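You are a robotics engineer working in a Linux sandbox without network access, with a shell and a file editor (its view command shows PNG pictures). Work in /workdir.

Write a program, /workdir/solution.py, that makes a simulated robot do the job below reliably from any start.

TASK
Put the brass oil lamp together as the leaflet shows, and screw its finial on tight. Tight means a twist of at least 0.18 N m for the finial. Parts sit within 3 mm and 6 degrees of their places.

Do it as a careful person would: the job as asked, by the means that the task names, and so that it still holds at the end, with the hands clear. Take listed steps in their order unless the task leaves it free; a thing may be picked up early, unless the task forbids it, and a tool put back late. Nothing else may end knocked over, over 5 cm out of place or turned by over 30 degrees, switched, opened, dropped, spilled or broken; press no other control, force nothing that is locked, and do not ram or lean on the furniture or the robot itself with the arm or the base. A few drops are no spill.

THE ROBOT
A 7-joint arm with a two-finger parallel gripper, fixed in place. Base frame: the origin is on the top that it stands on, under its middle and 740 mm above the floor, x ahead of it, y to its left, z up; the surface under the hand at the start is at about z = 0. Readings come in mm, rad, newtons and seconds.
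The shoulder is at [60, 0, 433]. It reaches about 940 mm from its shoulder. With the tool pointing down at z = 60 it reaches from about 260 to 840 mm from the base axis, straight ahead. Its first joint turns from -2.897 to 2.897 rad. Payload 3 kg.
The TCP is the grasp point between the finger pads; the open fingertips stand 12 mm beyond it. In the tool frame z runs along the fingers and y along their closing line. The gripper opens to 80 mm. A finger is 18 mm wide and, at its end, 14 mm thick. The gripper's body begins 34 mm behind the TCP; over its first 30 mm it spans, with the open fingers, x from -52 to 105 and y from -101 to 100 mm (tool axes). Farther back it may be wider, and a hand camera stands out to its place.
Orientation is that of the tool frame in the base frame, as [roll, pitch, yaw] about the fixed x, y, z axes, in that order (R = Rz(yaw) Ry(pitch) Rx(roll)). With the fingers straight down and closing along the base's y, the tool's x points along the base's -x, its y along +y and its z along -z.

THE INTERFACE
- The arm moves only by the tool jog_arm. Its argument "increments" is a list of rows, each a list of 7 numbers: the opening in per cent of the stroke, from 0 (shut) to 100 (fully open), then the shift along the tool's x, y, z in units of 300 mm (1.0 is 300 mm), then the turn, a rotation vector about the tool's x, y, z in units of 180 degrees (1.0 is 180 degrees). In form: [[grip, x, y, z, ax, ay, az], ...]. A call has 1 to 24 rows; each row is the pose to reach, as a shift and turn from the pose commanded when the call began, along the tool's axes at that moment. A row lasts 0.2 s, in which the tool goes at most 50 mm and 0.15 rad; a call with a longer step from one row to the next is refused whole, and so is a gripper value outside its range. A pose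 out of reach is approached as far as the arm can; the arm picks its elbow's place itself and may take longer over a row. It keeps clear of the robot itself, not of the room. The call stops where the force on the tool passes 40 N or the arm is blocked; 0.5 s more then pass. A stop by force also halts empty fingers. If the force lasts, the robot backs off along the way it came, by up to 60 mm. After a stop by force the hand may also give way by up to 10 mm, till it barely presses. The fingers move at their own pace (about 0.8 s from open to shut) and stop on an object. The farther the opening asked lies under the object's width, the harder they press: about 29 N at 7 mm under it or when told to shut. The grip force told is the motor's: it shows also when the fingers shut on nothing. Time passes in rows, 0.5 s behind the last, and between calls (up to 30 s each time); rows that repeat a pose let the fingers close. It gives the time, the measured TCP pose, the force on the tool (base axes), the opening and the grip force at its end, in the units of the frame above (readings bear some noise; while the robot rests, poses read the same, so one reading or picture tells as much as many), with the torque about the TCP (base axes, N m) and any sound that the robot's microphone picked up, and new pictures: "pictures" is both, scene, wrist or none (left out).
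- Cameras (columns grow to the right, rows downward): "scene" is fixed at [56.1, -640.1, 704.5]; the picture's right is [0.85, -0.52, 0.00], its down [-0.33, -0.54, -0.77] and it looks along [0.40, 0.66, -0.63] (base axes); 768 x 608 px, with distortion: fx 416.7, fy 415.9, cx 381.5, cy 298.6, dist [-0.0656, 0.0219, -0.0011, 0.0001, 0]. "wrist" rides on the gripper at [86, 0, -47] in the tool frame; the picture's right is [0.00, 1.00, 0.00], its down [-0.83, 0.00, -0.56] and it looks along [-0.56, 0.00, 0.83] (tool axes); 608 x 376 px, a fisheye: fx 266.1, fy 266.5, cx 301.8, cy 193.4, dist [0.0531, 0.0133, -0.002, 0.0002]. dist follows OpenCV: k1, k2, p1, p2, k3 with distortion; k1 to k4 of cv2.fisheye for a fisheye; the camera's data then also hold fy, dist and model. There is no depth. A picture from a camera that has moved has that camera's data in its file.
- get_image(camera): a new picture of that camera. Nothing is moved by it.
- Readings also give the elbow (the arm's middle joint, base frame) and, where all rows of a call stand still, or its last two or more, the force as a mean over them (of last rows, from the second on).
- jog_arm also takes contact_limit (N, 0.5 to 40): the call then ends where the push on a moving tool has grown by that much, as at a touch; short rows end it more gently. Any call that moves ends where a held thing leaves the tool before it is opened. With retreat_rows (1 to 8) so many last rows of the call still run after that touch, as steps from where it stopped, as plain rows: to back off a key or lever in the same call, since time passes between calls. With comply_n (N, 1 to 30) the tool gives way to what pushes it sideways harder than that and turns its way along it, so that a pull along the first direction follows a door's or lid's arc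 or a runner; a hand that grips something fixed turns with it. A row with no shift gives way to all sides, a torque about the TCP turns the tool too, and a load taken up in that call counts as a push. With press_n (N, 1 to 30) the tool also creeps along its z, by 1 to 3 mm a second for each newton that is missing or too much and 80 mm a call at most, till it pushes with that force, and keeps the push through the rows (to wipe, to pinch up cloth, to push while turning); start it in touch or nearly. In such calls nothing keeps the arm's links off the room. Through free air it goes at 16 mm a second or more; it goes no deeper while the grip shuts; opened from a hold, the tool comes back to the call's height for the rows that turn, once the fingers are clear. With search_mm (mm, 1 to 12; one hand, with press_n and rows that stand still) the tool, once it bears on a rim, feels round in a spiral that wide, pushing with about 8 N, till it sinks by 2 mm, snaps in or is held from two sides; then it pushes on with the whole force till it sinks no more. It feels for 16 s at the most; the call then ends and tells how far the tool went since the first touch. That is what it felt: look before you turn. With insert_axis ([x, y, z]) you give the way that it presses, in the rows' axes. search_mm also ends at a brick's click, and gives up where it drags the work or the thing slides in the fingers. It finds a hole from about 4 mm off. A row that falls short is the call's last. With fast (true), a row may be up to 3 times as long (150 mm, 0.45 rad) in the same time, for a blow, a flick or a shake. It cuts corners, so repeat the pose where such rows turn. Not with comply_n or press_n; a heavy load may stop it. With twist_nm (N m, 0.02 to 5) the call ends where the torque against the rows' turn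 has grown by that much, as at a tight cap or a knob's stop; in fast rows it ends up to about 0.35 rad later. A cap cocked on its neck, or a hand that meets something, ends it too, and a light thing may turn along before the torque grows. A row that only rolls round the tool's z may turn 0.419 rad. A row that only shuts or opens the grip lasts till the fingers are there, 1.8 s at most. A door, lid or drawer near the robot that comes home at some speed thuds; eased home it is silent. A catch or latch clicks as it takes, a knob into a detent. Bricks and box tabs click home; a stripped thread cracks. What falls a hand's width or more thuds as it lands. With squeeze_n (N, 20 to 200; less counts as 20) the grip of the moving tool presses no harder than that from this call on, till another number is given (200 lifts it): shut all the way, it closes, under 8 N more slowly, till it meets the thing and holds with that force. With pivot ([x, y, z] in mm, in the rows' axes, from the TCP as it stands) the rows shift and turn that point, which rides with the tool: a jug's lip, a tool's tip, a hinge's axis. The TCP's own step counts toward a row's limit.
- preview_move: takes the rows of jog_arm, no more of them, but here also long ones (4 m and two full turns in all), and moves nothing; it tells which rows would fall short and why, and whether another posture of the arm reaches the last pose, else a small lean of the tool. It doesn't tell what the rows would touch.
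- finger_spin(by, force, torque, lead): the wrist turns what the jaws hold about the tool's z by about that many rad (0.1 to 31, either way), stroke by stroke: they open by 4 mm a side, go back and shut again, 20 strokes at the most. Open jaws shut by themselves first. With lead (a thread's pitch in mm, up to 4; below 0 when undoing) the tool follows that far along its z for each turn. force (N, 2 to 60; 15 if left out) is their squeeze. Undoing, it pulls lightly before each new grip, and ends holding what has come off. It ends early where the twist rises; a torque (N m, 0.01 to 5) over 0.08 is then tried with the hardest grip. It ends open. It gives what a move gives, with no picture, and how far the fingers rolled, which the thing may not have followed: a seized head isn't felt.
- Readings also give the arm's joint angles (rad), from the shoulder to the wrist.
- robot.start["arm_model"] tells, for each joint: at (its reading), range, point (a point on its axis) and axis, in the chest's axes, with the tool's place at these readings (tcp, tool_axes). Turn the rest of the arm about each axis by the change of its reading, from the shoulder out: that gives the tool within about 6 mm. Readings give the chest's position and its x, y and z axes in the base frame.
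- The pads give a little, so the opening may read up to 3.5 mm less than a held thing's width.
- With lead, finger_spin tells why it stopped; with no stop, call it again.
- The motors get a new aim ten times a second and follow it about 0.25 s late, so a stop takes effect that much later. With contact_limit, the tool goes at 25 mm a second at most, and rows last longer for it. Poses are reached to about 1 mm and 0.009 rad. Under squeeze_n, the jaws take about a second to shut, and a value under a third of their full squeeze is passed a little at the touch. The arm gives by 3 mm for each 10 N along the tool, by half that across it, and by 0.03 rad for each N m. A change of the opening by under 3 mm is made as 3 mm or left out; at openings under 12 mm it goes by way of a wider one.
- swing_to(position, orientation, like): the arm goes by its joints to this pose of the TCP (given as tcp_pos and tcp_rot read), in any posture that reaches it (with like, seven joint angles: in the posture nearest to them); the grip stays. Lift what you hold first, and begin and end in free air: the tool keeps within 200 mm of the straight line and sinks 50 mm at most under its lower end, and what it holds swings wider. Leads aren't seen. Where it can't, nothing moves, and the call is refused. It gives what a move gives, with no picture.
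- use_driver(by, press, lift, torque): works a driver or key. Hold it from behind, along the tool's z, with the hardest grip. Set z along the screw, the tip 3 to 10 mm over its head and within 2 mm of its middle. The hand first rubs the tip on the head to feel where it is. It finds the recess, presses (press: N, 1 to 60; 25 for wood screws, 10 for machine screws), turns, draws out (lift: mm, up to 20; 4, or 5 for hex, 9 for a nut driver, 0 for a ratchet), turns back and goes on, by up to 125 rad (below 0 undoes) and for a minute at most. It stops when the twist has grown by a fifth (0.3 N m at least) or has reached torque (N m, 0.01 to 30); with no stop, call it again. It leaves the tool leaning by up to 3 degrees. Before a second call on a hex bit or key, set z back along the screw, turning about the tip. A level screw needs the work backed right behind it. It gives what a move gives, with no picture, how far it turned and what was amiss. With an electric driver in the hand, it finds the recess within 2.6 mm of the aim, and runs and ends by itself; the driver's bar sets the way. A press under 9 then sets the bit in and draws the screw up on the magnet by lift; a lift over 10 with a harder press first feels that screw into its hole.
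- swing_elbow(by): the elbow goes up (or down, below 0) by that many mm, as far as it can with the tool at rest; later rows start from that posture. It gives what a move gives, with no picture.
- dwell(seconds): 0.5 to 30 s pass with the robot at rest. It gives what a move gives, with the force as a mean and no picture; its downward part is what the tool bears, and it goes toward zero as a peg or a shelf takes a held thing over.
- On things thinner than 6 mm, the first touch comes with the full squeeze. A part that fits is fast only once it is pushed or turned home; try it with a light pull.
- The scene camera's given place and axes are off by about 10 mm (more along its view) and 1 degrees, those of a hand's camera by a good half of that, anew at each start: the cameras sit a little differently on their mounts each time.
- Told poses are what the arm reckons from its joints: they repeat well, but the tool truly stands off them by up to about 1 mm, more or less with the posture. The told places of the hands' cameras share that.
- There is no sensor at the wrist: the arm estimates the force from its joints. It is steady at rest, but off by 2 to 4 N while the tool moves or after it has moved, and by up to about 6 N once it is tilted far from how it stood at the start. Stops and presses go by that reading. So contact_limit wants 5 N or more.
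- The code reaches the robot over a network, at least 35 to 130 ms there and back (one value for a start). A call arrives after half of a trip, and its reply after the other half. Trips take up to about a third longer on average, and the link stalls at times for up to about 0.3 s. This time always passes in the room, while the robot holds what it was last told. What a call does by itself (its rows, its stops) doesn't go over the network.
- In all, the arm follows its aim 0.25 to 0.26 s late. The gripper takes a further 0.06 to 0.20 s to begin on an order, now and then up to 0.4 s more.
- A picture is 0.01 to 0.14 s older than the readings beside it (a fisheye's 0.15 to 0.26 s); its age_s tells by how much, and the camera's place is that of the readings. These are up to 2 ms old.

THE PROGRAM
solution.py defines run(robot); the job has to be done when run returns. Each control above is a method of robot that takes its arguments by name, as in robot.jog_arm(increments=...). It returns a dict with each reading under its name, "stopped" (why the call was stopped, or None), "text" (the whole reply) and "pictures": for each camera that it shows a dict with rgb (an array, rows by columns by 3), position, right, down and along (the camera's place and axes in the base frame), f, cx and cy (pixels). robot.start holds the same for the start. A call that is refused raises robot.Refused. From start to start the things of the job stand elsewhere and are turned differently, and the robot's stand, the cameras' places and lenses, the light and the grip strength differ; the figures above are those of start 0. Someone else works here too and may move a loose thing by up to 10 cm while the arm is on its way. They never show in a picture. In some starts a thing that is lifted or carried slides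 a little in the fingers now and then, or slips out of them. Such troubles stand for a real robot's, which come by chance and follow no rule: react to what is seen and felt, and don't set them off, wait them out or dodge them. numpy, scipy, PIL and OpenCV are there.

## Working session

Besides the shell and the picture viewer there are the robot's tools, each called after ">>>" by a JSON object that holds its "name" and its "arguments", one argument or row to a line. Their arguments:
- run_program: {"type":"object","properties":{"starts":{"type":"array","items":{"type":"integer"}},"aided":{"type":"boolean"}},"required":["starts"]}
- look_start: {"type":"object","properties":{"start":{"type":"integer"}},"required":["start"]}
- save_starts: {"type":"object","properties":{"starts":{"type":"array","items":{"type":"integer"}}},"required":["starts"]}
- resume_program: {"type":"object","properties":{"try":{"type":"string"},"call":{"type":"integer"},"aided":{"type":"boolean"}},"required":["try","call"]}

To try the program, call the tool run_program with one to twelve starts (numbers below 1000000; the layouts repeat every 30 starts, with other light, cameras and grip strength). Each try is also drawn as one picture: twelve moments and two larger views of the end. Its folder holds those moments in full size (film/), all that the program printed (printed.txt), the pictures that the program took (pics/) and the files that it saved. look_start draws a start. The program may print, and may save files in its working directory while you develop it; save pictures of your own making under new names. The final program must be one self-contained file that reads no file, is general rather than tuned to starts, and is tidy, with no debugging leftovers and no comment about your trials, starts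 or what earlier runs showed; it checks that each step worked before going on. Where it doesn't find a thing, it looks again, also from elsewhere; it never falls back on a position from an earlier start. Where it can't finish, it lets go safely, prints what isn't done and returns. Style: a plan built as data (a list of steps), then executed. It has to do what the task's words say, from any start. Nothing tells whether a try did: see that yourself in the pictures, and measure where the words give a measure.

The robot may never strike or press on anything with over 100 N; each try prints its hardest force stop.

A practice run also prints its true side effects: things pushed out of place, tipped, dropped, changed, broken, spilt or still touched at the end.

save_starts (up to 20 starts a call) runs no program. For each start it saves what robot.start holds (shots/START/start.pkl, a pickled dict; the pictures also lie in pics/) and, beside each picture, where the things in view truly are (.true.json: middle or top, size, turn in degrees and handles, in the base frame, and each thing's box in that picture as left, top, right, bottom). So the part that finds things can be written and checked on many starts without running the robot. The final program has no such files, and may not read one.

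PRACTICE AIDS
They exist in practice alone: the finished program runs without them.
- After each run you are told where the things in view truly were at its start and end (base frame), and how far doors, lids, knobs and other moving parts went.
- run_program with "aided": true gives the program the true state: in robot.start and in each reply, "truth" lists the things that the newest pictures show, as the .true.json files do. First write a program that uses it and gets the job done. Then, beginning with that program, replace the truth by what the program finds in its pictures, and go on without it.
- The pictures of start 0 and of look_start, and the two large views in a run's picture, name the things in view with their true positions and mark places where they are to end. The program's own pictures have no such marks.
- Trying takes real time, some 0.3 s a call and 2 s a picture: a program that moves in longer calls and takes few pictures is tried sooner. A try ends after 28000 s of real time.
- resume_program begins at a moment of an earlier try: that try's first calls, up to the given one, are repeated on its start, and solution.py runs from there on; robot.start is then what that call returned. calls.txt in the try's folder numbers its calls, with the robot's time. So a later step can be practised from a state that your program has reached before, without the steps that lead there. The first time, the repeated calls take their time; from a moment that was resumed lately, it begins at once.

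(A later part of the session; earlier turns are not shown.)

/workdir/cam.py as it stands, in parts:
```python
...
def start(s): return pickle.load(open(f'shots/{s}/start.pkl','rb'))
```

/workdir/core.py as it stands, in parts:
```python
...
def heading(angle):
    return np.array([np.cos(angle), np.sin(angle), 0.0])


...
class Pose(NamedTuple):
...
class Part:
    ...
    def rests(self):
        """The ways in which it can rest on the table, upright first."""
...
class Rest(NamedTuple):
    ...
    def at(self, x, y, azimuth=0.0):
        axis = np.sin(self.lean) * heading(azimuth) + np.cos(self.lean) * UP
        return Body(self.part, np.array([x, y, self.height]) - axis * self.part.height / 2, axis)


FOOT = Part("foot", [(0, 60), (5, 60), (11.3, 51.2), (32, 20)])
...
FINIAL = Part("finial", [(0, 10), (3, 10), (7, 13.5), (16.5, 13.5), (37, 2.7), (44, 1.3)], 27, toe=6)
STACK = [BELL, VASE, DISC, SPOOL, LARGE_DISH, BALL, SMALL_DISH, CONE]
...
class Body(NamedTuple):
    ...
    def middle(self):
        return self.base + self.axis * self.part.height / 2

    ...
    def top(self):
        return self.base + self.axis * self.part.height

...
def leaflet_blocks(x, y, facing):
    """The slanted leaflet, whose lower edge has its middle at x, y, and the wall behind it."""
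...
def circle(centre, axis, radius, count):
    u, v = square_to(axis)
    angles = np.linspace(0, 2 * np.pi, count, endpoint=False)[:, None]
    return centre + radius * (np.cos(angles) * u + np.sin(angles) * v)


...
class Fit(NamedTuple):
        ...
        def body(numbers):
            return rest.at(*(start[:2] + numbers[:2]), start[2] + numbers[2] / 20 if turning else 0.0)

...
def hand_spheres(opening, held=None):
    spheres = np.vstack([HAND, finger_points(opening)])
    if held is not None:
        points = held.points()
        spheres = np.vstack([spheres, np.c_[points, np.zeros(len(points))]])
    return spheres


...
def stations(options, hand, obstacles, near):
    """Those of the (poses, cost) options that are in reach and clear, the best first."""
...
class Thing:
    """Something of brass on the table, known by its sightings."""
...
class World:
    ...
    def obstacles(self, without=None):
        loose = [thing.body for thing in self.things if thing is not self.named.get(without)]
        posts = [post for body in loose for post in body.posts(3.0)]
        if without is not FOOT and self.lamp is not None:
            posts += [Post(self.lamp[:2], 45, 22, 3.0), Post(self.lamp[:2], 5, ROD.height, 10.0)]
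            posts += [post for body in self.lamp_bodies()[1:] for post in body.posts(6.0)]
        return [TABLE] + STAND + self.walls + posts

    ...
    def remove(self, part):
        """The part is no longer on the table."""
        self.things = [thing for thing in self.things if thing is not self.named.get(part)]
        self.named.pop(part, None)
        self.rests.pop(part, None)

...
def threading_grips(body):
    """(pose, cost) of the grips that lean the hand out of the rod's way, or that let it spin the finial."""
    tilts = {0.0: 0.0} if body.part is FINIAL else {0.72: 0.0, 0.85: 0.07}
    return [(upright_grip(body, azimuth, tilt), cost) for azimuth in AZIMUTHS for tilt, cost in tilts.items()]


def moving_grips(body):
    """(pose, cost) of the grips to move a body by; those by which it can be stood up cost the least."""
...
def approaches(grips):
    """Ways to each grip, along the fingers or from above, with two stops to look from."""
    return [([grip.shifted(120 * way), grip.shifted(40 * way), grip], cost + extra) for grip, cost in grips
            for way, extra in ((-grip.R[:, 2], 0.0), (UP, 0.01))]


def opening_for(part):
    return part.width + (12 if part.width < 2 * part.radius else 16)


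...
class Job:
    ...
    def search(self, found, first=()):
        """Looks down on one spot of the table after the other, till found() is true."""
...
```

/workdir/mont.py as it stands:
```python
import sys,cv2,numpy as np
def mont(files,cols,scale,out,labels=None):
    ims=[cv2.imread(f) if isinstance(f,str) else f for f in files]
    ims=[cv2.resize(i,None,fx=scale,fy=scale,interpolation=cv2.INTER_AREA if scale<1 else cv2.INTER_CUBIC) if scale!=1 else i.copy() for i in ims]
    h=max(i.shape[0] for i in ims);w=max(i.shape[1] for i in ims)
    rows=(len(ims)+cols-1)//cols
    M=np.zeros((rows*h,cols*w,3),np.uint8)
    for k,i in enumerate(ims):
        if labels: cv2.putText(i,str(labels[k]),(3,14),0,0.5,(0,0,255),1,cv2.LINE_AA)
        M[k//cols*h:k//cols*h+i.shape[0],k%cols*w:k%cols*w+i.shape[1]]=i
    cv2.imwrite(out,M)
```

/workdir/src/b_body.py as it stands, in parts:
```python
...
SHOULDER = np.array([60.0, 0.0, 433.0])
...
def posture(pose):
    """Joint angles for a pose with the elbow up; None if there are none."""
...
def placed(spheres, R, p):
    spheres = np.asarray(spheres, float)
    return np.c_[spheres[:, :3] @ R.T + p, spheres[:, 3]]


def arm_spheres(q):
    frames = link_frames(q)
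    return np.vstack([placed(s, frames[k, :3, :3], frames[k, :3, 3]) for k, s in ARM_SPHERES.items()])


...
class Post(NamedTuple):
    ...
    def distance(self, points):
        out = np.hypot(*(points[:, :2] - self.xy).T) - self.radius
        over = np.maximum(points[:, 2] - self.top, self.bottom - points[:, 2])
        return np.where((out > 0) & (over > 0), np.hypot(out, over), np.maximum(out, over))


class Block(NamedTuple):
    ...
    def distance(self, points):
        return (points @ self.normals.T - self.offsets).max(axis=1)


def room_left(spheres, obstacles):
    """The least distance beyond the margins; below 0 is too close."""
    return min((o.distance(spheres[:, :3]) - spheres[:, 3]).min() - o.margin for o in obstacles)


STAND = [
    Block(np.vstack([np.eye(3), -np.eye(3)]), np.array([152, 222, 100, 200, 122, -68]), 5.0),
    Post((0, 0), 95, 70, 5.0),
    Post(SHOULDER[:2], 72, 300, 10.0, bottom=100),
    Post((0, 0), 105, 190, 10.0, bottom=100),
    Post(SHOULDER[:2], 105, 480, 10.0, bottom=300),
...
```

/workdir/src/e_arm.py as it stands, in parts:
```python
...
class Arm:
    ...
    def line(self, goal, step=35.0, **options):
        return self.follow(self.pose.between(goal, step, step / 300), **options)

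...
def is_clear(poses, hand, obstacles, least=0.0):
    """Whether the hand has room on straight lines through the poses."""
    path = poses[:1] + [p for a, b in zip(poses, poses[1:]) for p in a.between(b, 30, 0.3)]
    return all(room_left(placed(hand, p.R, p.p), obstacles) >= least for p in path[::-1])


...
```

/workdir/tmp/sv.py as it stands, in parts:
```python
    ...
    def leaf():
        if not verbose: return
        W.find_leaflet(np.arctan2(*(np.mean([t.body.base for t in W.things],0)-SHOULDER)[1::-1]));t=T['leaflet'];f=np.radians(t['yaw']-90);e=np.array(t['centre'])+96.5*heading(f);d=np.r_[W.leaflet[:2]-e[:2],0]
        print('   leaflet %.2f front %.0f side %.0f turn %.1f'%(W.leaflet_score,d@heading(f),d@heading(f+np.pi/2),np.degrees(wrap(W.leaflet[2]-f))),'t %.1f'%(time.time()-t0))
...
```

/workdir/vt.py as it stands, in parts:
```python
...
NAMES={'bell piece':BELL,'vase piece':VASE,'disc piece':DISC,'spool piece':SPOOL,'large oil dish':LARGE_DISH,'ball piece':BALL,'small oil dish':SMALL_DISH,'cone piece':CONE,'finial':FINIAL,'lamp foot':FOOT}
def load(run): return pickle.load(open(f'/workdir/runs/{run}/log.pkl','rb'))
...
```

```bash
cd /workdir && cat src/d_see.py
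```

```text
# ---------------------------------------------------------------- reading pictures

TABLE_COLOUR = np.array([0.78, 1.0, 0.87])
EDGE_INSET = 0.2


def sample(image, pixels):
    """Values of a one-channel image between its pixels."""
    return ndimage.map_coordinates(image, [pixels[..., 1], pixels[..., 0]], order=1, mode="nearest")


def is_green(rgb):
    r, g, b = np.moveaxis(rgb, -1, 0)
    return (r < 0.92 * g) & (r > 0.6 * g) & (b > 0.72 * g) & (b < 1.05 * g) & (g > 12)


def circle(centre, axis, radius, count):
    u, v = square_to(axis)
    angles = np.linspace(0, 2 * np.pi, count, endpoint=False)[:, None]
    return centre + radius * (np.cos(angles) * u + np.sin(angles) * v)


def thinned(points, count):
    return points[::len(points) // count + 1]


class Blob(NamedTuple):
    """A brass patch: points on its outline, and which of them border on the table."""
    edge: np.ndarray
    on_table: np.ndarray


class View:
    """A picture, sorted by colour, and the camera that took it."""

    def __init__(self, picture, tool=None, opening=0.0):
        self.tool, self.opening = tool, opening
        self.camera = Pose(np.array(picture["position"], float),
                           np.column_stack([picture[axis] for axis in ("right", "down", "along")]))
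        self.focus = np.array([picture["f"], picture["fy"]])
        self.centre = np.array([picture["cx"], picture["cy"]])
        self.fisheye, self.dist = picture["model"] == "fisheye", picture["dist"]
        self.rgb = picture["rgb"]
        self.size = np.array(self.rgb.shape[1::-1])

        rgb = cv2.GaussianBlur(self.rgb.astype(np.float32), (0, 0), 0.7)
        glare = np.minimum(rgb[..., 0], rgb[..., 1]) > 225
        smooth = cv2.GaussianBlur(rgb, (0, 0), 1.0)
        green = is_green(smooth)
        if green.mean() > 0.03:
            table = np.median(smooth[green], axis=0)
            gain = (TABLE_COLOUR * table[1] / table).astype(np.float32)
            rgb, smooth = rgb * gain, smooth * gain
        r, g, b = np.moveaxis(rgb, -1, 0)
        yellow = r - 0.9 * b
        purity = yellow / (r + g + b + 12)
        brass = (((purity > 0.16) | (yellow > 60)) & (g > 0.4 * r) & (r > 0.72 * g)
                 & (b < 0.68 * g + 0.2 * (g - 150).clip(0)))
        brass = ndimage.binary_opening(brass, np.ones((2, 2)))
        glare &= ndimage.binary_dilation(brass, iterations=8)
        self.brass = brass | glare
        self.green = is_green(smooth)
        self.light = r + g
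        self.paper = ~self.green & (smooth.min(axis=2) > 1.15 * np.median(g[green] if green.any() else g))
        self.blobs = self.trace([np.where(glare, 0.25, purity), np.where(glare, 120, yellow)])

    def mount_at(self, mount):
        self.camera = Pose(self.tool.p + self.tool.R @ mount.p, self.tool.R @ mount.R)

    def project(self, points):
        x, y, z = np.moveaxis((points - self.camera.p) @ self.camera.R, -1, 0)
        k = self.dist
        if self.fisheye:
            radius = np.hypot(x, y) + 1e-9
            angle = np.minimum(np.arctan2(radius, z), 1.8)
            scale = angle * np.polyval([*k[3::-1], 1], angle ** 2) / radius
        else:
            depth = np.maximum(z, 0.5 * np.hypot(x, y)) + 1e-9
            scale = np.polyval([k[1], k[0], 1], (x * x + y * y) / depth ** 2) / depth
        return np.stack([x * scale, y * scale], axis=-1) * self.focus + self.centre

    def on_level(self, pixels, height):
        """Where the rays through these pixels meet a level plane."""
        flat = (pixels - self.centre) / self.focus
        bent = np.linalg.norm(flat, axis=-1, keepdims=True) + 1e-9
        plain = bent
        for _ in range(6):
            plain = bent / np.polyval([*(self.dist[3::-1] if self.fisheye else self.dist[1::-1]), 1], plain ** 2)
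        angle = plain if self.fisheye else np.arctan(plain)
        rays = np.concatenate([flat / bent * np.sin(angle), np.cos(angle)], axis=-1) @ self.camera.R.T
        return self.camera.p + rays * (self.camera.p[2] - height) / np.maximum(-rays[..., 2:], 1e-3)

    def distance_to(self, point):
        return np.linalg.norm(point - self.camera.p)

    def lookup(self, image, pixels):
        """An image's values at the nearest pixels; 0 outside it."""
        column, row = np.moveaxis(np.clip(pixels.round().astype(int), 0, self.size - 1), -1, 0)
        return image[row, column] * np.all((pixels >= 0) & (pixels < self.size), axis=-1)

    def cover(self, shapes, margin=0):
        """The pixels covered by convex shapes, each given by points in the room."""
        mask = np.zeros(self.size[::-1], np.uint8)
        for points in shapes:
            cv2.fillConvexPoly(mask, cv2.convexHull((16 * self.project(points)).astype(np.int32)), 1, shift=4)
        return cv2.dilate(mask, cv2.getStructuringElement(cv2.MORPH_ELLIPSE, (2 * margin + 1,) * 2)) > 0

    def silhouette(self, bodies, margin=0):
        return self.cover([piece for body in bodies for piece in body.slices()], margin)

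    def unhidden(self, bodies=()):
        """The pixels that are taken up neither by the lens's rim, nor the hand, nor these bodies."""
        half = self.opening / 2
        boxes = [box_points((-21, 21), (y, y + 26), (-40, -35)) for y in range(-104, 104, 26)]
        for side in ([1, 1, 1, 1], [1, -1, 1, 1]):
            boxes += [box_points((-10, 10), (half - 1, half + 15), (-8, 13.5)) * side,
                      box_points((-11, 11), (half + 2, half + 28), (-35, -8)) * side]
        mask = np.zeros(self.size[::-1], np.uint8)
        cv2.circle(mask, tuple(int(v) for v in self.centre), 300, 1, -1)
        cv2.rectangle(mask, (0, 0), tuple(int(v) for v in self.size - 1), 0, 6)
        hand = self.cover(placed(box, self.tool.R, self.tool.p)[:, :3] for box in boxes)
        return (mask > 0) & ~hand & ~self.silhouette(bodies, 3)

    def trace(self, images):
        """The brass patches, their borders moved to where each image is halfway between in and out."""
        blobs, steps = [], np.linspace(-2.4, 2.4, 25)
        for contour in cv2.findContours(self.brass.astype(np.uint8), cv2.RETR_EXTERNAL, cv2.CHAIN_APPROX_NONE)[0]:
            if cv2.contourArea(contour) < 25:
                continue
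            edge = contour[:, 0].astype(float)
            tangent = ndimage.gaussian_filter1d(edge, 2.0, axis=0, order=1, mode="wrap")
            outward = unit(np.c_[-tangent[:, 1], tangent[:, 0]] + 1e-9)
            for image in images:
                values = sample(image, edge[:, None] + steps[:, None] * outward[:, None])
                inner, outer = values[:, 1:5].mean(axis=1, keepdims=True), values[:, -3:].mean(axis=1, keepdims=True)
                share = np.clip((values - outer) / np.maximum(inner - outer, 1e-3), 0, 1)
                share[:, :3] = 1
                edge = edge + (0.2 * share.sum(axis=1, keepdims=True) - 2.5) * outward
            on_table = self.lookup(self.green, edge + 3.5 * outward) | self.lookup(self.green, edge + 6 * outward)
            blobs.append(Blob(edge + EDGE_INSET * outward, on_table))
        return blobs

    def round_spot(self, centre, axis, radius, reach, least=0.15):
        """The pixel at the middle of a small round face or hole, or None if none scores at least this well.

        It is looked for up to reach (mm) from centre, in the plane square to the axis.
        """
        step = 0.2
        line = np.arange(-reach - 2 * radius, reach + 2 * radius, step)
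        u, v = square_to(axis)
        plane = centre + line[None, :, None] * u + line[:, None, None] * v
        patch = cv2.remap(np.sqrt(self.rgb.astype(np.float32)), self.project(plane).astype(np.float32), None,
                          cv2.INTER_CUBIC)
        dv, du = np.gradient(cv2.GaussianBlur(patch, (0, 0), 1.0), step, axis=(0, 1))
        grain = np.sum((du + 1j * dv) ** 2, axis=2)
        grain /= np.abs(grain) + 4 * np.sqrt(np.abs(grain)) + 1
        span = np.arange(-int(1.8 * radius / step), int(1.8 * radius / step) + 1) * step
        offsets = span[None, :] + 1j * span[:, None]
        band = np.exp(-0.5 * ((np.abs(offsets) - radius) / 0.45) ** 2)
        ring = band / band.sum() * np.exp(2j * np.angle(offsets))
        score = cv2.filter2D(grain.real, -1, ring.real) + cv2.filter2D(grain.imag, -1, ring.imag)
        best = np.argmax(np.where(np.hypot(*np.meshgrid(line, line)) <= reach, score, 0))
        self.last_score = score.flat[best]
        if score.flat[best] < least:
            return None
        patches = ndimage.label(score > 0.8 * score.flat[best])[0]
        weights = (patches == patches.flat[best]) * (score - 0.8 * score.flat[best])
        return self.project(np.tensordot(weights / weights.sum(), plane, 2))


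def outline_distance(view, body, pixels):
    """How far (in pixels) each pixel lies outside the body's outline in a view; below 0 is inside."""
    rings = view.project(body.rings(40))
    distance = np.full(len(pixels), np.inf)
    for pair in zip(rings, rings[1:]):
        points = np.vstack(pair)
        hull = points[cv2.convexHull(points.astype(np.float32), returnPoints=False)[:, 0]]
        sides = np.diff(hull, axis=0, append=hull[:1])
        normals = sides[:, ::-1] * [1, -1] / (np.hypot(*sides.T)[:, None] + 1e-12)
        distance = np.minimum(distance, (pixels @ normals.T - np.sum(normals * hull, axis=1)).max(axis=1))
    return distance


def settle(misfit, count, rounds=8):
    """The few numbers that bring misfit(numbers) to 0, with little heed for outliers."""
    numbers = np.zeros(count)
    for k in range(rounds):
        errors = misfit(numbers)
        slopes = np.column_stack([(misfit(numbers + 0.05 * e) - errors) / 0.05 for e in np.eye(count)])
        weighted = slopes.T / (1 + (errors / max(1.0, 6 * 0.5 ** k)) ** 2)
        step = -np.linalg.solve(weighted @ slopes + 0.05 * np.eye(count), weighted @ errors)
        numbers += np.clip(step, -8, 8)
        if k >= 2 and np.abs(step).max() < 0.05:
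            break
    return numbers


class Fit(NamedTuple):
    """A body laid over a brass patch; a cost below 0 speaks for it."""
    body: Body
    cost: float


def fit_rest(view, edge, rest):
    """The place and turn in which a part, resting in this way, best explains an outline."""
    turning = 0.1 < rest.lean < 3.0

    def middle_of(pixels):
        return view.on_level((pixels.min(axis=0) + pixels.max(axis=0)) / 2, rest.height)[:2]

    def guess(azimuth):
        seen = middle_of(edge)
        place = 2 * seen - middle_of(view.project(rest.at(*seen, azimuth).points()))
        return np.abs(outline_distance(view, rest.at(*place, azimuth), edge)).mean(), *place, azimuth

    def fitted(start):
        def body(numbers):
            return rest.at(*(start[:2] + numbers[:2]), start[2] + numbers[2] / 20 if turning else 0.0)

        found = body(settle(lambda numbers: outline_distance(view, body(numbers), edge), 3 if turning else 2))
        misfit = np.log1p((outline_distance(view, found, edge) / 0.8) ** 2).mean()
        return Fit(found, min(misfit + bore_doubt(view, found) - 1.5, 1.0))

    guesses = np.array(sorted(map(guess, np.arange(12) * np.pi / 6 if turning else [0.0])))
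    rough = rest.at(*guesses[0, 1:])
    if guesses[0, 0] > 1.5 + 2.5 * view.focus[0] / view.distance_to(rough.middle):
        return Fit(rough, 1.0)
    return min(map(fitted, guesses[:3, 1:]), key=lambda fit: fit.cost)


def bore_doubt(view, body):
    """From 0, if the bore shows dark on the face that looks at the camera, to 0.8 if it does not."""
    facing = unit(view.camera.p - body.middle) @ body.axis
    if abs(facing) < 0.45 or body.part is FOOT or (body.part is FINIAL and facing > 0):
        return 0.5
    mouth = body.top if facing > 0 else body.base
    inside, around = (sample(view.light, view.project(circle(mouth, body.axis, r, 12))).mean() for r in (1.8, 6.0))
    return 0.8 * min(inside / around, 1.0)


def edge_near(view, body, unhidden, within):
    """The points between brass and table that lie within some pixels of a body's outline."""
    edge = np.vstack([np.zeros((0, 2))] + [blob.edge[blob.on_table] for blob in view.blobs])
    edge = edge[view.lookup(unhidden & view.silhouette([body], within + 1), edge)]
    return thinned(edge[np.abs(outline_distance(view, body, edge)) < within], 90)


def fit_close(view, unhidden, body, slack):
    """A body, refined by its outline and bore in a close view; None if the view does not bear it out.

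    slack tells how freely six numbers may change: its shifts across and along the fingers' closing line
    and up, its leans about the first two of these, and the pixels by which its outline looks inset.
    """
    bore = None
    if body.part is not FINIAL and unit(view.camera.p - body.top) @ body.axis > 0.6:
        bore = view.round_spot(body.top, body.axis, BORE - 0.1, 8, 0.22)
    slack, numbers = np.array(slack) + 1e-3, np.zeros(6)
    closing = view.tool.R[:, 1]
    ways = np.array([np.cross(closing, UP), closing, UP])

    def moved(by):
        axis = unit(body.axis + np.cross(by[3:5] @ ways[:2], body.axis) / 40)
        return Body(body.part, body.middle + by[:3] @ ways - axis * body.part.height / 2, axis)

    def misfit(change):
        by = numbers + slack * change
        found = moved(by)
        aside = [] if bore is None else np.tile(view.project(found.top) - bore, 16)
        return np.r_[outline_distance(view, found, edge) + by[5], aside, np.tile(by / slack, 2)]

    for within in (20, 6, 3):
        edge = edge_near(view, moved(numbers), unhidden, within)
        numbers = numbers + slack * settle(misfit, 6)
    errors = misfit(np.zeros(6))[:len(edge)]
    view.dbg = (len(edge), bore is not None, np.abs(errors).mean() if len(edge) else 0)
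    return moved(numbers) if np.sum(np.abs(errors) < 1.2) > max(20, 0.6 * len(edge)) else None


def bare_share(view, body, unhidden):
    """The share of a body's place in which the view shows the bare table; 0 if the place is hidden."""
    if view.distance_to(body.middle) > 700:
        return 0.0
    place = view.silhouette([body])
    seen = place & unhidden
    return view.green[seen].mean() if seen.sum() > max(30, 0.25 * place.sum()) else 0.0
```

```bash
cd /workdir && ls runs | tail -8; for s in 0 4; do grep -E "wrench|before|turn_in" runs/025_start$s/trace.txt | cut -c1-200; done; head -30 all_truth.txt; cat shots/1/pics/*scene*.true.json | head -c 1500
```

```text
023_start14
024_start12
025_start0
025_start1
025_start2
025_start3
025_start4
025_start5
 664.5   before -78.0 129.0
 671.1   wrench True (-80.0, 129.0)
 676.7   wrench True (-83.0, 129.0)
 682.5   wrench True (-85.0, 129.0)
 688.8   wrench True (-94.0, 129.0)
 651.7   before -50.0 -98.0
 658.5   wrench False (-75.0, -98.0)
 666.1   wrench False (-80.0, -98.0)
 672.5   wrench True (-70.0, -98.0)
 677.9   wrench True (-71.0, -98.0)
0 [301.4, 344.3, 260.0] [-3.14, 0.0, 3.14] [  56.1 -640.1  704.5] [ 0.4037  0.6598 -0.6338] 416.7 266.1
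     ball piece [568.0, 121.0, 10.0] [30.0, 30.0, 20.0] 75.0 0 [0.0, 20.0] {}
     bell piece [381.0, -61.0, 9.0] [40.0, 40.0, 18.0] -131.0 0 [0.0, 18.0] {}
     cone piece [269.0, -228.0, 6.0] [30.0, 30.0, 12.0] -83.0 0 [0.0, 12.0] {}
     disc piece [288.0, -59.0, 6.0] [46.0, 46.0, 12.0] -145.0 0 [0.0, 12.0] {}
     finial [732.0, 255.0, 14.0] [27.0, 27.0, 44.0] 158.0 90 [0.0, 27.0] {}
     lamp foot [405.0, 174.0, 103.0] [120.0, 120.0, 207.0] 129.0 0 [0.0, 207.0] {}
     large oil dish [500.0, 13.0, 13.0] [104.0, 104.0, 26.0] -8.0 0 [0.0, 26.0] {}
     small oil dish [567.0, 364.0, 11.0] [72.0, 72.0, 22.0] 63.0 0 [0.0, 22.0] {}
     spool piece [502.0, 264.0, 12.0] [24.0, 24.0, 24.0] -3.0 0 [0.0, 24.0] {}
     vase piece [825.0, 337.0, 15.0] [36.0, 36.0, 30.0] -138.0 0 [0.0, 30.0] {}
1 [270.3, 374.9, 353.2] [3.14, -0.004, 3.14] [ 398.6 -489.6  702.6] [-0.0975  0.6874 -0.7197] 369.8 266.1
     ball piece [279.0, 108.0, 10.0] [30.0, 30.0, 20.0] 99.0 0 [0.0, 20.0] {}
     bell piece [570.0, 56.0, 9.0] [40.0, 40.0, 18.0] 18.0 0 [0.0, 18.0] {}
     cone piece [710.0, 100.0, 6.0] [30.0, 30.0, 12.0] 33.0 0 [0.0, 12.0] {}
     disc piece [681.0, 38.0, 6.0] [46.0, 46.0, 12.0] 0.0 0 [0.0, 12.0] {}
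     finial [204.0, 109.0, 14.0] [27.0, 27.0, 44.0] -128.0 90 [0.0, 27.0] {}
     lamp foot [406.0, 127.0, 103.0] [120.0, 120.0, 207.0] 25.0 0 [0.0, 207.0] {}
     large oil dish [691.0, 271.0, 13.0] [104.0, 104.0, 26.0] -6.0 0 [0.0, 26.0] {}
     leaflet [424.0, 460.0, 133.0] [420.0, 193.0, 265.0] -5.0 0 [0.0, 265.0] {}
     small oil dish [348.0, 281.0, 11.0] [72.0, 72.0, 22.0] 170.0 0 [0.0, 22.0] {}
     spool piece [471.0, 294.0, 12.0] [24.0, 24.0, 24.0] 114.0 0 [0.0, 24.0] {}
     vase piece [530.0, 247.0, 15.0] [36.0, 36.0, 30.0] 139.0 0 [0.0, 30.0] {}
2 [545.8, 124.6, 263.5] [-3.14, 0.0, 3.14] [401.9 495.1 699.9] [ 0.1287 -0.3235 -0.9374] 407.9 266.1
     ball piece [184.0, 298.0, 10.0] [30.0, 30.0, 20.0] 163.0 0 [0.0, 20.0] {}
     bell piece [170.0, 165.0, 9.0] [40.0, 40.0, 18.0] -98.0 0 [0.0, 18.0] {}
     cone piece [226.0, -114.0, 6.0] [30.0, 30.0, 12.0] -125.0 0 [0.0, 12.0] {}
     disc piece [188.0, 37.0, 6.0] [46.0, 46.0, 12.0] -53.0 0 [0.0, 12.0] {}
     finial [253.0, 331.0, 14.0] [27.0, 27.0, 44.0] 14.0 90 [0.0, 27.0] {}
     lamp foot [295.0, 228.0, 103.0] [120.0, 120.0, 207.0] -8.0 0 [0.0, 207.0] {}
{"time_s": 0.0, "things": [{"name": "lamp foot", "centre": [406.0, 127.0, 103.0], "size": [120.0, 120.0, 207.0], "yaw": 25.0, "tilt": 0, "foot_top_z": [0.0, 207.0], "box": [402, 254, 451, 338]}, {"name": "bell piece", "centre": [570.0, 56.0, 9.0], "size": [40.0, 40.0, 18.0], "yaw": 18.0, "tilt": 0, "foot_top_z": [0.0, 18.0], "box": [486, 339, 504, 355]}, {"name": "vase piece", "centre": [530.0, 247.0, 15.0], "size": [36.0, 36.0, 30.0], "yaw": 139.0, "tilt": 0, "foot_top_z": [0.0, 30.0], "box": [469, 280, 483, 293]}, {"name": "disc piece", "centre": [681.0, 38.0, 6.0], "size": [46.0, 46.0, 12.0], "yaw": 0.0, "tilt": 0, "foot_top_z": [0.0, 12.0], "box": [534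, 349, 556, 368]}, {"name": "spool piece", "centre": [471.0, 294.0, 12.0], "size": [24.0, 24.0, 24.0], "yaw": 114.0, "tilt": 0, "foot_top_z": [0.0, 24.0], "box": [450, 267, 459, 280]}, {"name": "large oil dish", "centre": [691.0, 271.0, 13.0], "size": [104.0, 104.0, 26.0], "yaw": -6.0, "tilt": 0, "foot_top_z": [0.0, 26.0], "box": [517, 273, 557, 300]}, {"name": "ball piece", "centre": [279.0, 108.0, 10.0], "size": [30.0, 30.0, 20.0], "yaw": 99.0, "tilt": 0, "foot_top_z": [0.0, 20.0], "box": [369, 311, 382, 322]}, {"name": "small oil dish", "centre": [348.0, 281.0, 11.0], "size": [72.0, 72.0, 22.0], "yaw": 170.0, "tilt": 0, "foot_top_z": [0.0, 22.0], "box": [397, 265, 423, 282]}, {"name": "cone piece", "centre": [710.0, 100.0, 6.0], "size": [30.0, 30.0, 12.0], "yaw": 33.0, "tilt": 0, "foot_top_z": [0.0, 12.0], "box": [547, 33
```

```bash
cd /workdir && cat > tmp/lay.py <<'EOF'
import sys; sys.path.insert(0,'/workdir')
from vt import *
import json, glob
def layout(s):
    T={}
    for f in glob.glob(f'/workdir/shots/{s}/pics/*.true.json'):
        for t in json.load(open(f))['things']: T[t['name']]=t
    return T
def bodies(s):
    T=layout(s);B={}
    for n,t in T.items():
        if n in NAMES:
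            p=NAMES[n];c=t['centre']
            if p is FINIAL:
                B[p]=[r for r in FINIAL.rests if r.lean>0.1][0].at(c[0],c[1],np.radians(t['yaw']))
            else: B[p]=p.rests[0].at(c[0],c[1])
    return B,T.get('leaflet')
if __name__=='__main__':
  print([(round(r.lean,2),round(r.height,1)) for r in FINIAL.rests])
  for s in range(30):
    B,L=bodies(s)
    f=lambda b:'%d'%np.linalg.norm((b.middle-SHOULDER)[:2])
    print(s,'lamp',B[FOOT].base[:2].astype(int),f(B[FOOT]),'leaf',None if L is None else (L['centre'][:2],L['yaw']),'n',len(B),'|',' '.join(f(B[p]) if p in B else '-' for p in STACK+[FINIAL]))
EOF
OMP_NUM_THREADS=1 python3 tmp/lay.py; python3 - <<'EOF'
import pickle
d=pickle.load(open('/workdir/shots/3/start.pkl','rb'))
for j in d['arm_model']['joints'] if 'joints' in d['arm_model'] else d['arm_model'].items(): print(j)
EOF
```

```text
[(np.float64(0.0), np.float64(22.0)), (np.float64(1.57), np.float64(13.5)), (np.float64(1.99), np.float64(10.1)), (np.float64(3.14), np.float64(22.0))]
0 lamp [405 174] 386 leaf None n 10 | 326 835 235 514 440 522 624 309 718
1 lamp [406 127] 368 leaf ([424.0, 460.0], -5.0) n 10 | 513 530 622 505 686 244 402 657 180
2 lamp [295 228] 327 leaf ([535.0, 333.0], -94.0) n 10 | 198 602 133 475 285 322 264 201 383
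3 lamp [ 143 -283] 294 leaf ([-215.0, -501.0], 136.0) n 10 | 356 544 365 424 342 429 739 497 412
4 lamp [ 413 -227] 419 leaf ([304.0, -549.0], -179.0) n 10 | 252 611 438 499 265 311 257 316 658
5 lamp [411 189] 398 leaf None n 10 | 621 463 505 297 633 282 286 771 287
6 lamp [448 -29] 389 leaf ([654.0, -156.0], -133.0) n 10 | 280 471 183 329 293 546 335 341 620
7 lamp [393 -45] 336 leaf ([556.0, -219.0], -136.0) n 10 | 261 459 257 539 317 615 408 416 489
8 lamp [575 161] 539 leaf ([731.0, -3.0], -136.0) n 10 | 217 418 295 588 341 512 633 433 742
9 lamp [238 399] 436 leaf ([543.0, 263.0], -84.0) n 10 | 183 738 275 609 296 613 693 264 731
10 lamp [533 465] 663 leaf None n 10 | 210 422 303 735 334 541 539 461 502
11 lamp [447  14] 387 leaf ([577.0, -215.0], -129.0) n 10 | 231 622 315 321 250 559 293 377 502
12 lamp [476  79] 423 leaf ([678.0, -82.0], -138.0) n 10 | 220 723 281 542 247 549 284 313 426
13 lamp [385 160] 362 leaf None n 10 | 236 587 298 652 236 632 555 403 643
14 lamp [665 275] 664 leaf ([774.0, -28.0], -139.0) n 10 | 231 621 218 561 419 431 367 315 503
15 lamp [527 131] 485 leaf ([735.0, -20.0], -132.0) n 10 | 286 586 191 419 356 360 672 288 758
16 lamp [302 389] 458 leaf ([601.0, 18.0], -137.0) n 10 | 242 733 273 283 453 631 602 328 568
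17 lamp [408 -19] 348 leaf None n 10 | 149 702 242 300 304 383 627 337 527
18 lamp [198 421] 443 leaf None n 10 | 386 749 200 601 256 631 489 331 558
19 lamp [280 494] 540 leaf ([511.0, 545.0], -89.0) n 10 | 390 758 460 565 361 578 789 455 477
20 lamp [497 265] 511 leaf None n 10 | 279 643 448 373 420 646 659 370 531
21 lamp [435 177] 414 leaf None n 10 | 274 517 308 349 437 571 597 354 583
22 lamp [ 13 663] 664 leaf None n 10 | 261 519 428 669 404 782 666 373 726
23 lamp [453  41] 395 leaf ([649.0, -94.0], -132.0) n 10 | 198 668 451 449 335 538 559 324 725
24 lamp [237 493] 523 leaf ([509.0, 355.0], -93.0) n 10 | 285 702 349 662 377 703 350 309 645
25 lamp [473 133] 433 leaf ([549.0, -243.0], -138.0) n 10 | 170 372 258 220 297 548 667 285 656
26 lamp [164 304] 321 leaf None n 10 | 180 562 282 466 326 452 484 369 447
27 lamp [428   4] 368 leaf None n 10 | 207 761 292 616 323 643 473 433 410
28 lamp [385 224] 394 leaf None n 10 | 281 621 126 446 289 541 733 361 426
29 lamp [470 136] 431 leaf ([644.0, -69.0], -131.0) n 10 | 258 717 217 611 347 834 430 334 548
('at', [-2.16403, 0.14818, -0.02304, 2.15321, 0.00454, 0.83933, -2.19004])
('range', [[-2.86234, 2.86234], [-1.72788, 1.72788], [-2.86234, 2.86234], [0.10472, 3.03687], [-2.86234, 2.86234], [-0.57596, 3.12414], [-3.64774, 2.07694]])
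('point', [[60.0, 0.0, 0.0], [60.0, 0.0, 0.0], [33.9, -38.7, 312.6], [-13.3, -105.3, 300.4], [-210.9, -383.2, 105.6], [-210.9, -383.2, 105.6], [-262.0, -455.0, -1.3]])
('axis', [[0.0, 0.0, 1.0], [0.8291, -0.559, 0.0], [-0.0825, -0.1224, 0.989], [0.8162, -0.5778, -0.0034], [-0.4322, -0.6066, -0.6673], [0.8144, -0.5803, -0.0001], [-0.0006, -0.0007, -1.0]])
('slides', [False, False, False, False, False, False, False])
('tcp', [-262.1, -455.1, -101.3])
('tool_axes', [[-1.0, -0.0002, 0.0006], [-0.0002, 1.0, -0.0007], [-0.0006, -0.0007, -1.0]])
```

```bash
cd /workdir && for s in 1 2 3 5; do echo == $s; grep -E " X |  ! " runs/025_start$s/trace.txt | cut -c1-170 | awk '{k=$2$3$4; c[k]++; if (c[k]<=2) print}' | head -12; tail -3 runs/025_start$s/printed.txt | cut -c1-200; done
```

```text
== 1
  79.3   ! swing off True [-0.4  0.   0.4  2.5  0.3  1.  -2.6] [ 0.   0.   0.   2.5  0.3  1.  -2.6]
 128.5   ! swing off True [-0.4  0.   0.4  2.5  0.3  1.  -2.6] [-0.2  0.   0.2  2.5  0.3  1.  -2.6]
 313.6   ! jog_arm thread>move tcp [409.8 128.6 158.7] gap 29.0 F [-1.4, 0.7, 2.4] stopped in row 13: the force on the tool changed by as much as was asked; the commanded
 327.5   X visit OutOfReach no pose for it is in reach and clear
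 327.5   X take OutOfReach no pose for it is in reach and clear
 441.3   X visit OutOfReach no pose for it is in reach and clear
 441.3   X take OutOfReach no pose for it is in reach and clear
start the finial on its thread: no pose for it is in reach and clear
start the finial on its thread: no pose for it is in reach and clear
Stopped, as it did not work in 6 attempts. Not done: start the finial on its thread; screw the finial tight
== 2
  33.6   X visit OutOfReach no pose for it is in reach and clear
  33.6   X take OutOfReach no pose for it is in reach and clear
  34.8   X visit OutOfReach no pose for it is in reach and clear
  34.8   X take OutOfReach no pose for it is in reach and clear
put the bell on the rod: no pose for it is in reach and clear
put the bell on the rod: no pose for it is in reach and clear
Stopped, as it did not work in 6 attempts. Not done: put the bell on the rod; put the vase on the rod; put the disc on the rod; put the spool on the rod; put the large dish on the rod; put the ball on
== 3
  25.8   ! swing off True [-1.3  0.   0.   2.5  0.   1.1  0. ] [-1.6  0.   0.3  2.5 -0.   1.1  0. ]
 403.1   ! swing off True [-1.6  0.   0.1  2.6  0.1  0.9 -2.9] [-1.3  0.  -0.2  2.6  0.1  0.9 -2.9]
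 442.6   ! jog_arm start_thread>fetch>stand_up>put_down>move tcp [ 423.4 -370.9   18.7] gap 26.6 F [-1.5, 0.1, 1.0] stopped in row 10: the force on the tool changed by as
 466.2   X visit OutOfReach no pose for it is in reach and clear
 466.2   X sight OutOfReach no pose for it is in reach and clear
 466.2   X enter OutOfReach no pose for it is in reach and clear
 473.7   ! jog_arm start_thread>fetch>put_down>move tcp [ 425.7 -369.5   18. ] gap 26.3 F [0.8, 0.2, 0.5] stopped in row 10: the force on the tool changed by as much as w
 492.1   X visit OutOfReach no pose for it is in reach and clear
 492.1   X sight OutOfReach no pose for it is in reach and clear
 492.1   X enter OutOfReach no pose for it is in reach and clear
 551.8   ! jog_arm start_thread>fetch>put_down>move tcp [ 366.4 -420.2   18.4] gap 26.6 F [1.5, -1.4, -0.9] stopped in row 9: the force on the tool changed by as much as 
 605.0   ! jog_arm let_go>put_down>move tcp [ 425.4 -369.2   17.8] gap 26.3 F [-0.1, -1.3, 1.0] stopped in row 9: the force on the tool changed by as much as was asked; t
start the finial on its thread: no pose for it is in reach and clear
start the finial on its thread: no pose for it is in reach and clear
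Stopped, as it did not work in 6 attempts. Not done: start the finial on its thread; screw the finial tight
== 5
 152.4   ! jog_arm thread>fetch>take>leave>move tcp [544.5 209.4  62.8] gap 9.7 F [1.5, 0.3, -0.5] stopped in row 6: the held thing left the tool; the commanded pose is n
 154.0   X check_hold Failure the disc slipped out of the fingers
 154.0   X take Failure the disc slipped out of the fingers
 299.6   X visit OutOfReach no pose for it is in reach and clear
 299.6   X take OutOfReach no pose for it is in reach and clear
 300.9   X travel OutOfReach no clear way leads there
 300.9   X travel OutOfReach no clear way leads there
 300.9   X visit OutOfReach no pose for it is in reach and clear
 300.9   X take OutOfReach no pose for it is in reach and clear
put the ball on the rod: no pose for it is in reach and clear
put the ball on the rod: no pose for it is in reach and clear
Stopped, as it did not work in 6 attempts. Not done: put the ball on the rod; put the small dish on the rod; put the cone on the rod; start the finial on its thread; screw the finial tight
```

```bash
cd /workdir && cat > tmp/leaf.py <<'EOF'
import sys; sys.path.insert(0,'/workdir')
import pickle,glob,re,json
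L={}
for f in sorted(glob.glob('/workdir/shots/*/pics/*.true.json')+glob.glob('/workdir/runs/*/pics/*.true.json')):
    m=re.search(r'(?:shots/|_start)(\d+)',f);s=int(m.group(1))%30
    for t in json.load(open(f))['things']:
        if t['name']=='leaflet': L[s]=(t['centre'][:2],t['yaw'])
for f in sorted(glob.glob('/workdir/runs/*/log.pkl')):
    s=int(re.search(r'_start(\d+)',f).group(1))%30
    if s in L: continue
    try: log=pickle.load(open(f,'rb'))
    except Exception as e: continue
    for e in log:
        r=e[1] if isinstance(e,(tuple,list)) else e
        if isinstance(r,dict):
            for t in r.get('truth') or []:
                if t['name']=='leaflet': L[s]=(t['centre'][:2],t['yaw'])
print(sorted(set(range(30))-set(L)))
pickle.dump(L,open('/workdir/tmp/leaf.pkl','wb'))
EOF
python3 tmp/leaf.py; ls runs | wc -l; du -sh runs
```

```text
[10, 17, 18, 20, 21, 22, 26, 27, 28]
38
1013M	runs
```

>>> {"name": "save_starts", "arguments": {
  "starts": [40,47,48,50,51,52,56,57,58,70,77,78,80,81,82,86,87,88]
}}

```text
shots/40: start.pkl, pics/000_scene.true.json, pics/000_wrist.true.json
shots/47: start.pkl, pics/000_scene.true.json, pics/000_wrist.true.json
shots/48: start.pkl, pics/000_scene.true.json, pics/000_wrist.true.json
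shots/50: start.pkl, pics/000_scene.true.json, pics/000_wrist.true.json
shots/51: start.pkl, pics/000_scene.true.json, pics/000_wrist.true.json
shots/52: start.pkl, pics/000_scene.true.json, pics/000_wrist.true.json
shots/56: start.pkl, pics/000_scene.true.json, pics/000_wrist.true.json
shots/57: start.pkl, pics/000_scene.true.json, pics/000_wrist.true.json
shots/58: start.pkl, pics/000_scene.true.json, pics/000_wrist.true.json
shots/70: start.pkl, pics/000_scene.true.json, pics/000_wrist.true.json
shots/77: start.pkl, pics/000_scene.true.json, pics/000_wrist.true.json
shots/78: start.pkl, pics/000_scene.true.json, pics/000_wrist.true.json
shots/80: start.pkl, pics/000_scene.true.json, pics/000_wrist.true.json
shots/81: start.pkl, pics/000_scene.true.json, pics/000_wrist.true.json
shots/82: start.pkl, pics/000_scene.true.json, pics/000_wrist.true.json
shots/86: start.pkl, pics/000_scene.true.json, pics/000_wrist.true.json
shots/87: start.pkl, pics/000_scene.true.json, pics/000_wrist.true.json
shots/88: start.pkl, pics/000_scene.true.json, pics/000_wrist.true.json
```

```bash
cd /workdir && python3 tmp/leaf.py; cat > tmp/reach.py <<'EOF'
import sys; sys.path.insert(0,'/workdir'); sys.path.insert(0,'/workdir/tmp')
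from lay import *
import core
LEAF=pickle.load(open('/workdir/tmp/leaf.pkl','rb'))
class W(World):
    def __init__(s,B,leaf):
        s.things=[];s.named={};s.stacked=[];s.walls=[];s.views=[];s.rests={}
        s.lamp=B[FOOT].base
        s.mount=Pose(np.array([86,0,-47.]),np.array([[0,1,0],[-.83,0,-.56],[-.56,0,.83]]).T)
        for p,b in B.items():
            if p is FOOT: continue
            t=Thing();t.body=b;s.things.append(t);s.named[p]=t
        if leaf:
            c,yaw=leaf;facing=np.radians(yaw)-np.pi/2
            e=np.array([*c,0])+96.5*heading(facing)
            s.walls=leaflet_blocks(e[0],e[1],facing)
def world(s): return W(bodies(s)[0],LEAF.get(s%30))
Q0=np.array([0,0.2,0,2.3,0,0.6,0])
if __name__=='__main__':
  for s in map(int,sys.argv[1:]):
    w=world(s);out=[]
    for p in STACK+[FINIAL]:
        b=w.named[p].body;hand=hand_spheres(opening_for(p));obs=w.obstacles(p)
        t=stations(approaches(threading_grips(b)),hand,obs,Q0) if p is not FINIAL else []
        m=stations(approaches(moving_grips(b)),hand,obs,Q0) if len(t)<6 else None
        out.append('%s:%d%s'%(p.name[:2],len(t),'' if m is None else '/%d'%len(m)))
        w.remove(p);w.stacked.append(p)
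    print(s,'leaf' if w.walls else '    ',' '.join(out),flush=True)
EOF
export OMP_NUM_THREADS=1; (python3 tmp/reach.py $(seq 0 14) > tmp/r1.txt &  python3 tmp/reach.py $(seq 15 29) > tmp/r2.txt; wait); cat tmp/r1.txt tmp/r2.txt
```

```text
[]
0 leaf be:70 va:20 di:73 sp:70 la:18 ba:59 sm:79 co:82 fi:0/20
1 leaf be:92 va:30 di:69 sp:6 la:36 ba:2/0 sm:0/31 co:63 fi:0/0
2 leaf be:0/0 va:78 di:16 sp:101 la:48 ba:13 sm:28 co:56 fi:0/0
3 leaf be:22 va:106 di:6 sp:10 la:46 ba:58 sm:66 co:16 fi:0/32
4 leaf be:56 va:84 di:9 sp:92 la:81 ba:27 sm:19 co:55 fi:0/16
5 leaf be:62 va:83 di:61 sp:7 la:51 ba:0/4 sm:1/18 co:55 fi:0/3
6 leaf be:21 va:77 di:33 sp:9 la:74 ba:20 sm:74 co:92 fi:0/0
7 leaf be:6 va:42 di:79 sp:44 la:23 ba:17 sm:72 co:51 fi:0/30
8 leaf be:52 va:29 di:84 sp:99 la:70 ba:100 sm:37 co:19 fi:0/6
9 leaf be:19 va:21 di:14 sp:41 la:70 ba:40 sm:58 co:76 fi:0/21
10 leaf be:41 va:85 di:79 sp:26 la:55 ba:25 sm:43 co:28 fi:0/24
11 leaf be:28 va:87 di:47 sp:47 la:69 ba:76 sm:31 co:4/10 fi:0/7
12 leaf be:55 va:54 di:66 sp:75 la:70 ba:90 sm:35 co:21 fi:0/24
13 leaf be:25 va:92 di:37 sp:36 la:61 ba:82 sm:20 co:5/18 fi:0/12
14 leaf be:79 va:0/23 di:62 sp:8 la:44 ba:90 sm:101 co:87 fi:0/29
15 leaf be:72 va:54 di:53 sp:4/28 la:59 ba:24 sm:28 co:89 fi:0/18
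16 leaf be:26 va:41 di:4/11 sp:72 la:71 ba:28 sm:42 co:10 fi:0/14
17 leaf be:12 va:73 di:47 sp:35 la:35 ba:68 sm:46 co:46 fi:0/16
18 leaf be:56 va:50 di:0/0 sp:30 la:31 ba:57 sm:68 co:48 fi:0/26
19 leaf be:38 va:58 di:38 sp:71 la:67 ba:56 sm:43 co:16 fi:0/0
20 leaf be:91 va:28 di:20 sp:34 la:71 ba:25 sm:1/10 co:70 fi:0/14
21 leaf be:75 va:44 di:80 sp:14 la:18 ba:51 sm:11 co:62 fi:0/15
22 leaf be:29 va:97 di:80 sp:41 la:77 ba:42 sm:37 co:69 fi:0/0
23 leaf be:47 va:74 di:24 sp:82 la:5/66 ba:114 sm:59 co:36 fi:0/6
24 leaf be:8 va:2/62 di:28 sp:52 la:16 ba:15 sm:43 co:32 fi:0/14
25 leaf be:31 va:43 di:65 sp:49 la:74 ba:18 sm:73 co:37 fi:0/22
26 leaf be:11 va:58 di:29 sp:46 la:11 ba:51 sm:14 co:41 fi:0/14
27 leaf be:34 va:56 di:38 sp:45 la:24 ba:74 sm:84 co:40 fi:0/26
28 leaf be:27 va:25 di:11 sp:3/20 la:77 ba:64 sm:30 co:29 fi:0/2
29 leaf be:56 va:69 di:58 sp:65 la:23 ba:26 sm:47 co:44 fi:0/5
```

```bash
cd /workdir && cat > tmp/why.py <<'EOF'
import sys; sys.path.insert(0,'/workdir'); sys.path.insert(0,'/workdir/tmp')
from reach import *
from collections import Counter
def plot(w,p,size=420,span=420):
    c=w.named[p].body.middle[:2];im=np.full((size,size,3),255,np.uint8);k=size/span/1.5
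    f=lambda x,y:(int(size/2-(y-c[1])*k),int(size/2-(x-c[0])*k))
    g=np.stack(np.meshgrid(np.arange(size),np.arange(size)),-1).reshape(-1,2)
    for z,col in((5,(200,230,200)),(80,(160,160,230)),(190,(90,90,160))):
        P=np.c_[c[0]-(g[:,1]-size/2)/k,c[1]-(g[:,0]-size/2)/k,np.full(len(g),z)]
        m=np.min([o.distance(P) for o in w.obstacles()[1:]],axis=0).reshape(size,size)<0
        im[m]=(im[m]*0.4+np.array(col)*0.6)
    for q,t in w.named.items():
        cv2.circle(im,f(*t.body.middle[:2]),int(q.radius*k),(0,0,255) if q is p else (0,140,200),1)
    b=w.named[p].body;cv2.line(im,f(*b.base[:2]),f(*b.top[:2]),(0,0,0),1)
    cv2.drawMarker(im,f(60,0),(0,0,0));return im
def why(s,name,grips):
    w=world(s);p=PARTS[name]
    for q in STACK+[FINIAL]:
        if q is p: break
        w.remove(q);w.stacked.append(q)
    b=w.named[p].body;hand=hand_spheres(opening_for(p));obs=w.obstacles(p);C=Counter()
    def nm(i):
        o=obs[i]
        if i==0: return 'table'
        if i<=len(STAND): return 'stand%d'%(i-1)
        if i<=len(STAND)+len(w.walls): return 'wall'
        return 'lamp' if np.allclose(o.xy,w.lamp[:2]) else 'part'
    for poses,cost in approaches(grips(b)):
        r=[room_left(placed(hand,poses[-1].R,poses[-1].p),[o]) for o in obs]
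        if min(r)<0: C['grip '+nm(np.argmin(r))]+=1;continue
        if not is_clear(poses,hand,obs): C['approach']+=1;continue
        q=posture(poses[-1])
        if q is None: C['ik']+=1;continue
        if room_left(arm_spheres(q)[4:],obs)<0: C['arm '+nm(np.argmin([room_left(arm_spheres(q)[4:],[o]) for o in obs]))]+=1;continue
        C['ok' if stations([(poses,cost)],hand,obs,Q0) else 'approach ik']+=1
    print(s,name,grips.__name__,dict(C));im=plot(w,p);cv2.putText(im,f'{s} {name}',(5,20),0,0.6,(0,0,0));return im
if __name__=='__main__':
    ims=[]
    for s,n in [(1,'finial'),(2,'finial'),(6,'finial'),(19,'finial'),(22,'finial'),(2,'bell'),(18,'disc'),(5,'ball'),(1,'ball')]:
        ims.append(why(s,n,moving_grips))
        if n!='finial': why(s,n,threading_grips)
    cv2.imwrite('tmp/why.png',np.vstack([np.hstack(ims[i:i+3]) for i in (0,3,6)]))
EOF
OMP_NUM_THREADS=1 python3 tmp/why.py
```

```text
1 finial moving_grips {'grip stand2': 10, 'grip stand0': 22}
2 finial moving_grips {'grip lamp': 28, 'approach': 4}
6 finial moving_grips {'grip wall': 32}
19 finial moving_grips {'grip lamp': 28, 'ik': 2, 'approach': 2}
22 finial moving_grips {'grip wall': 32}
2 bell moving_grips {'grip stand0': 108}
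2 bell threading_grips {'grip stand0': 84, 'grip stand3': 10, 'grip stand2': 18, 'grip lamp': 28, 'approach': 4}
18 disc moving_grips {'grip wall': 54, 'grip stand2': 12, 'ik': 10, 'grip stand0': 30, 'approach': 1, 'approach ik': 1}
18 disc threading_grips {'grip stand2': 24, 'grip stand0': 48, 'grip wall': 72}
5 ball moving_grips {'grip lamp': 74, 'approach': 14, 'ik': 8, 'ok': 4, 'approach ik': 8}
5 ball threading_grips {'grip stand0': 58, 'grip stand2': 2, 'ik': 1, 'approach': 6, 'approach ik': 3, 'grip lamp': 74}
1 ball moving_grips {'grip lamp': 72, 'approach': 10, 'grip stand0': 16, 'ik': 10}
1 ball threading_grips {'grip stand0': 44, 'grip stand2': 16, 'grip part': 8, 'approach ik': 1, 'approach': 3, 'ok': 2, 'grip lamp': 70}
```

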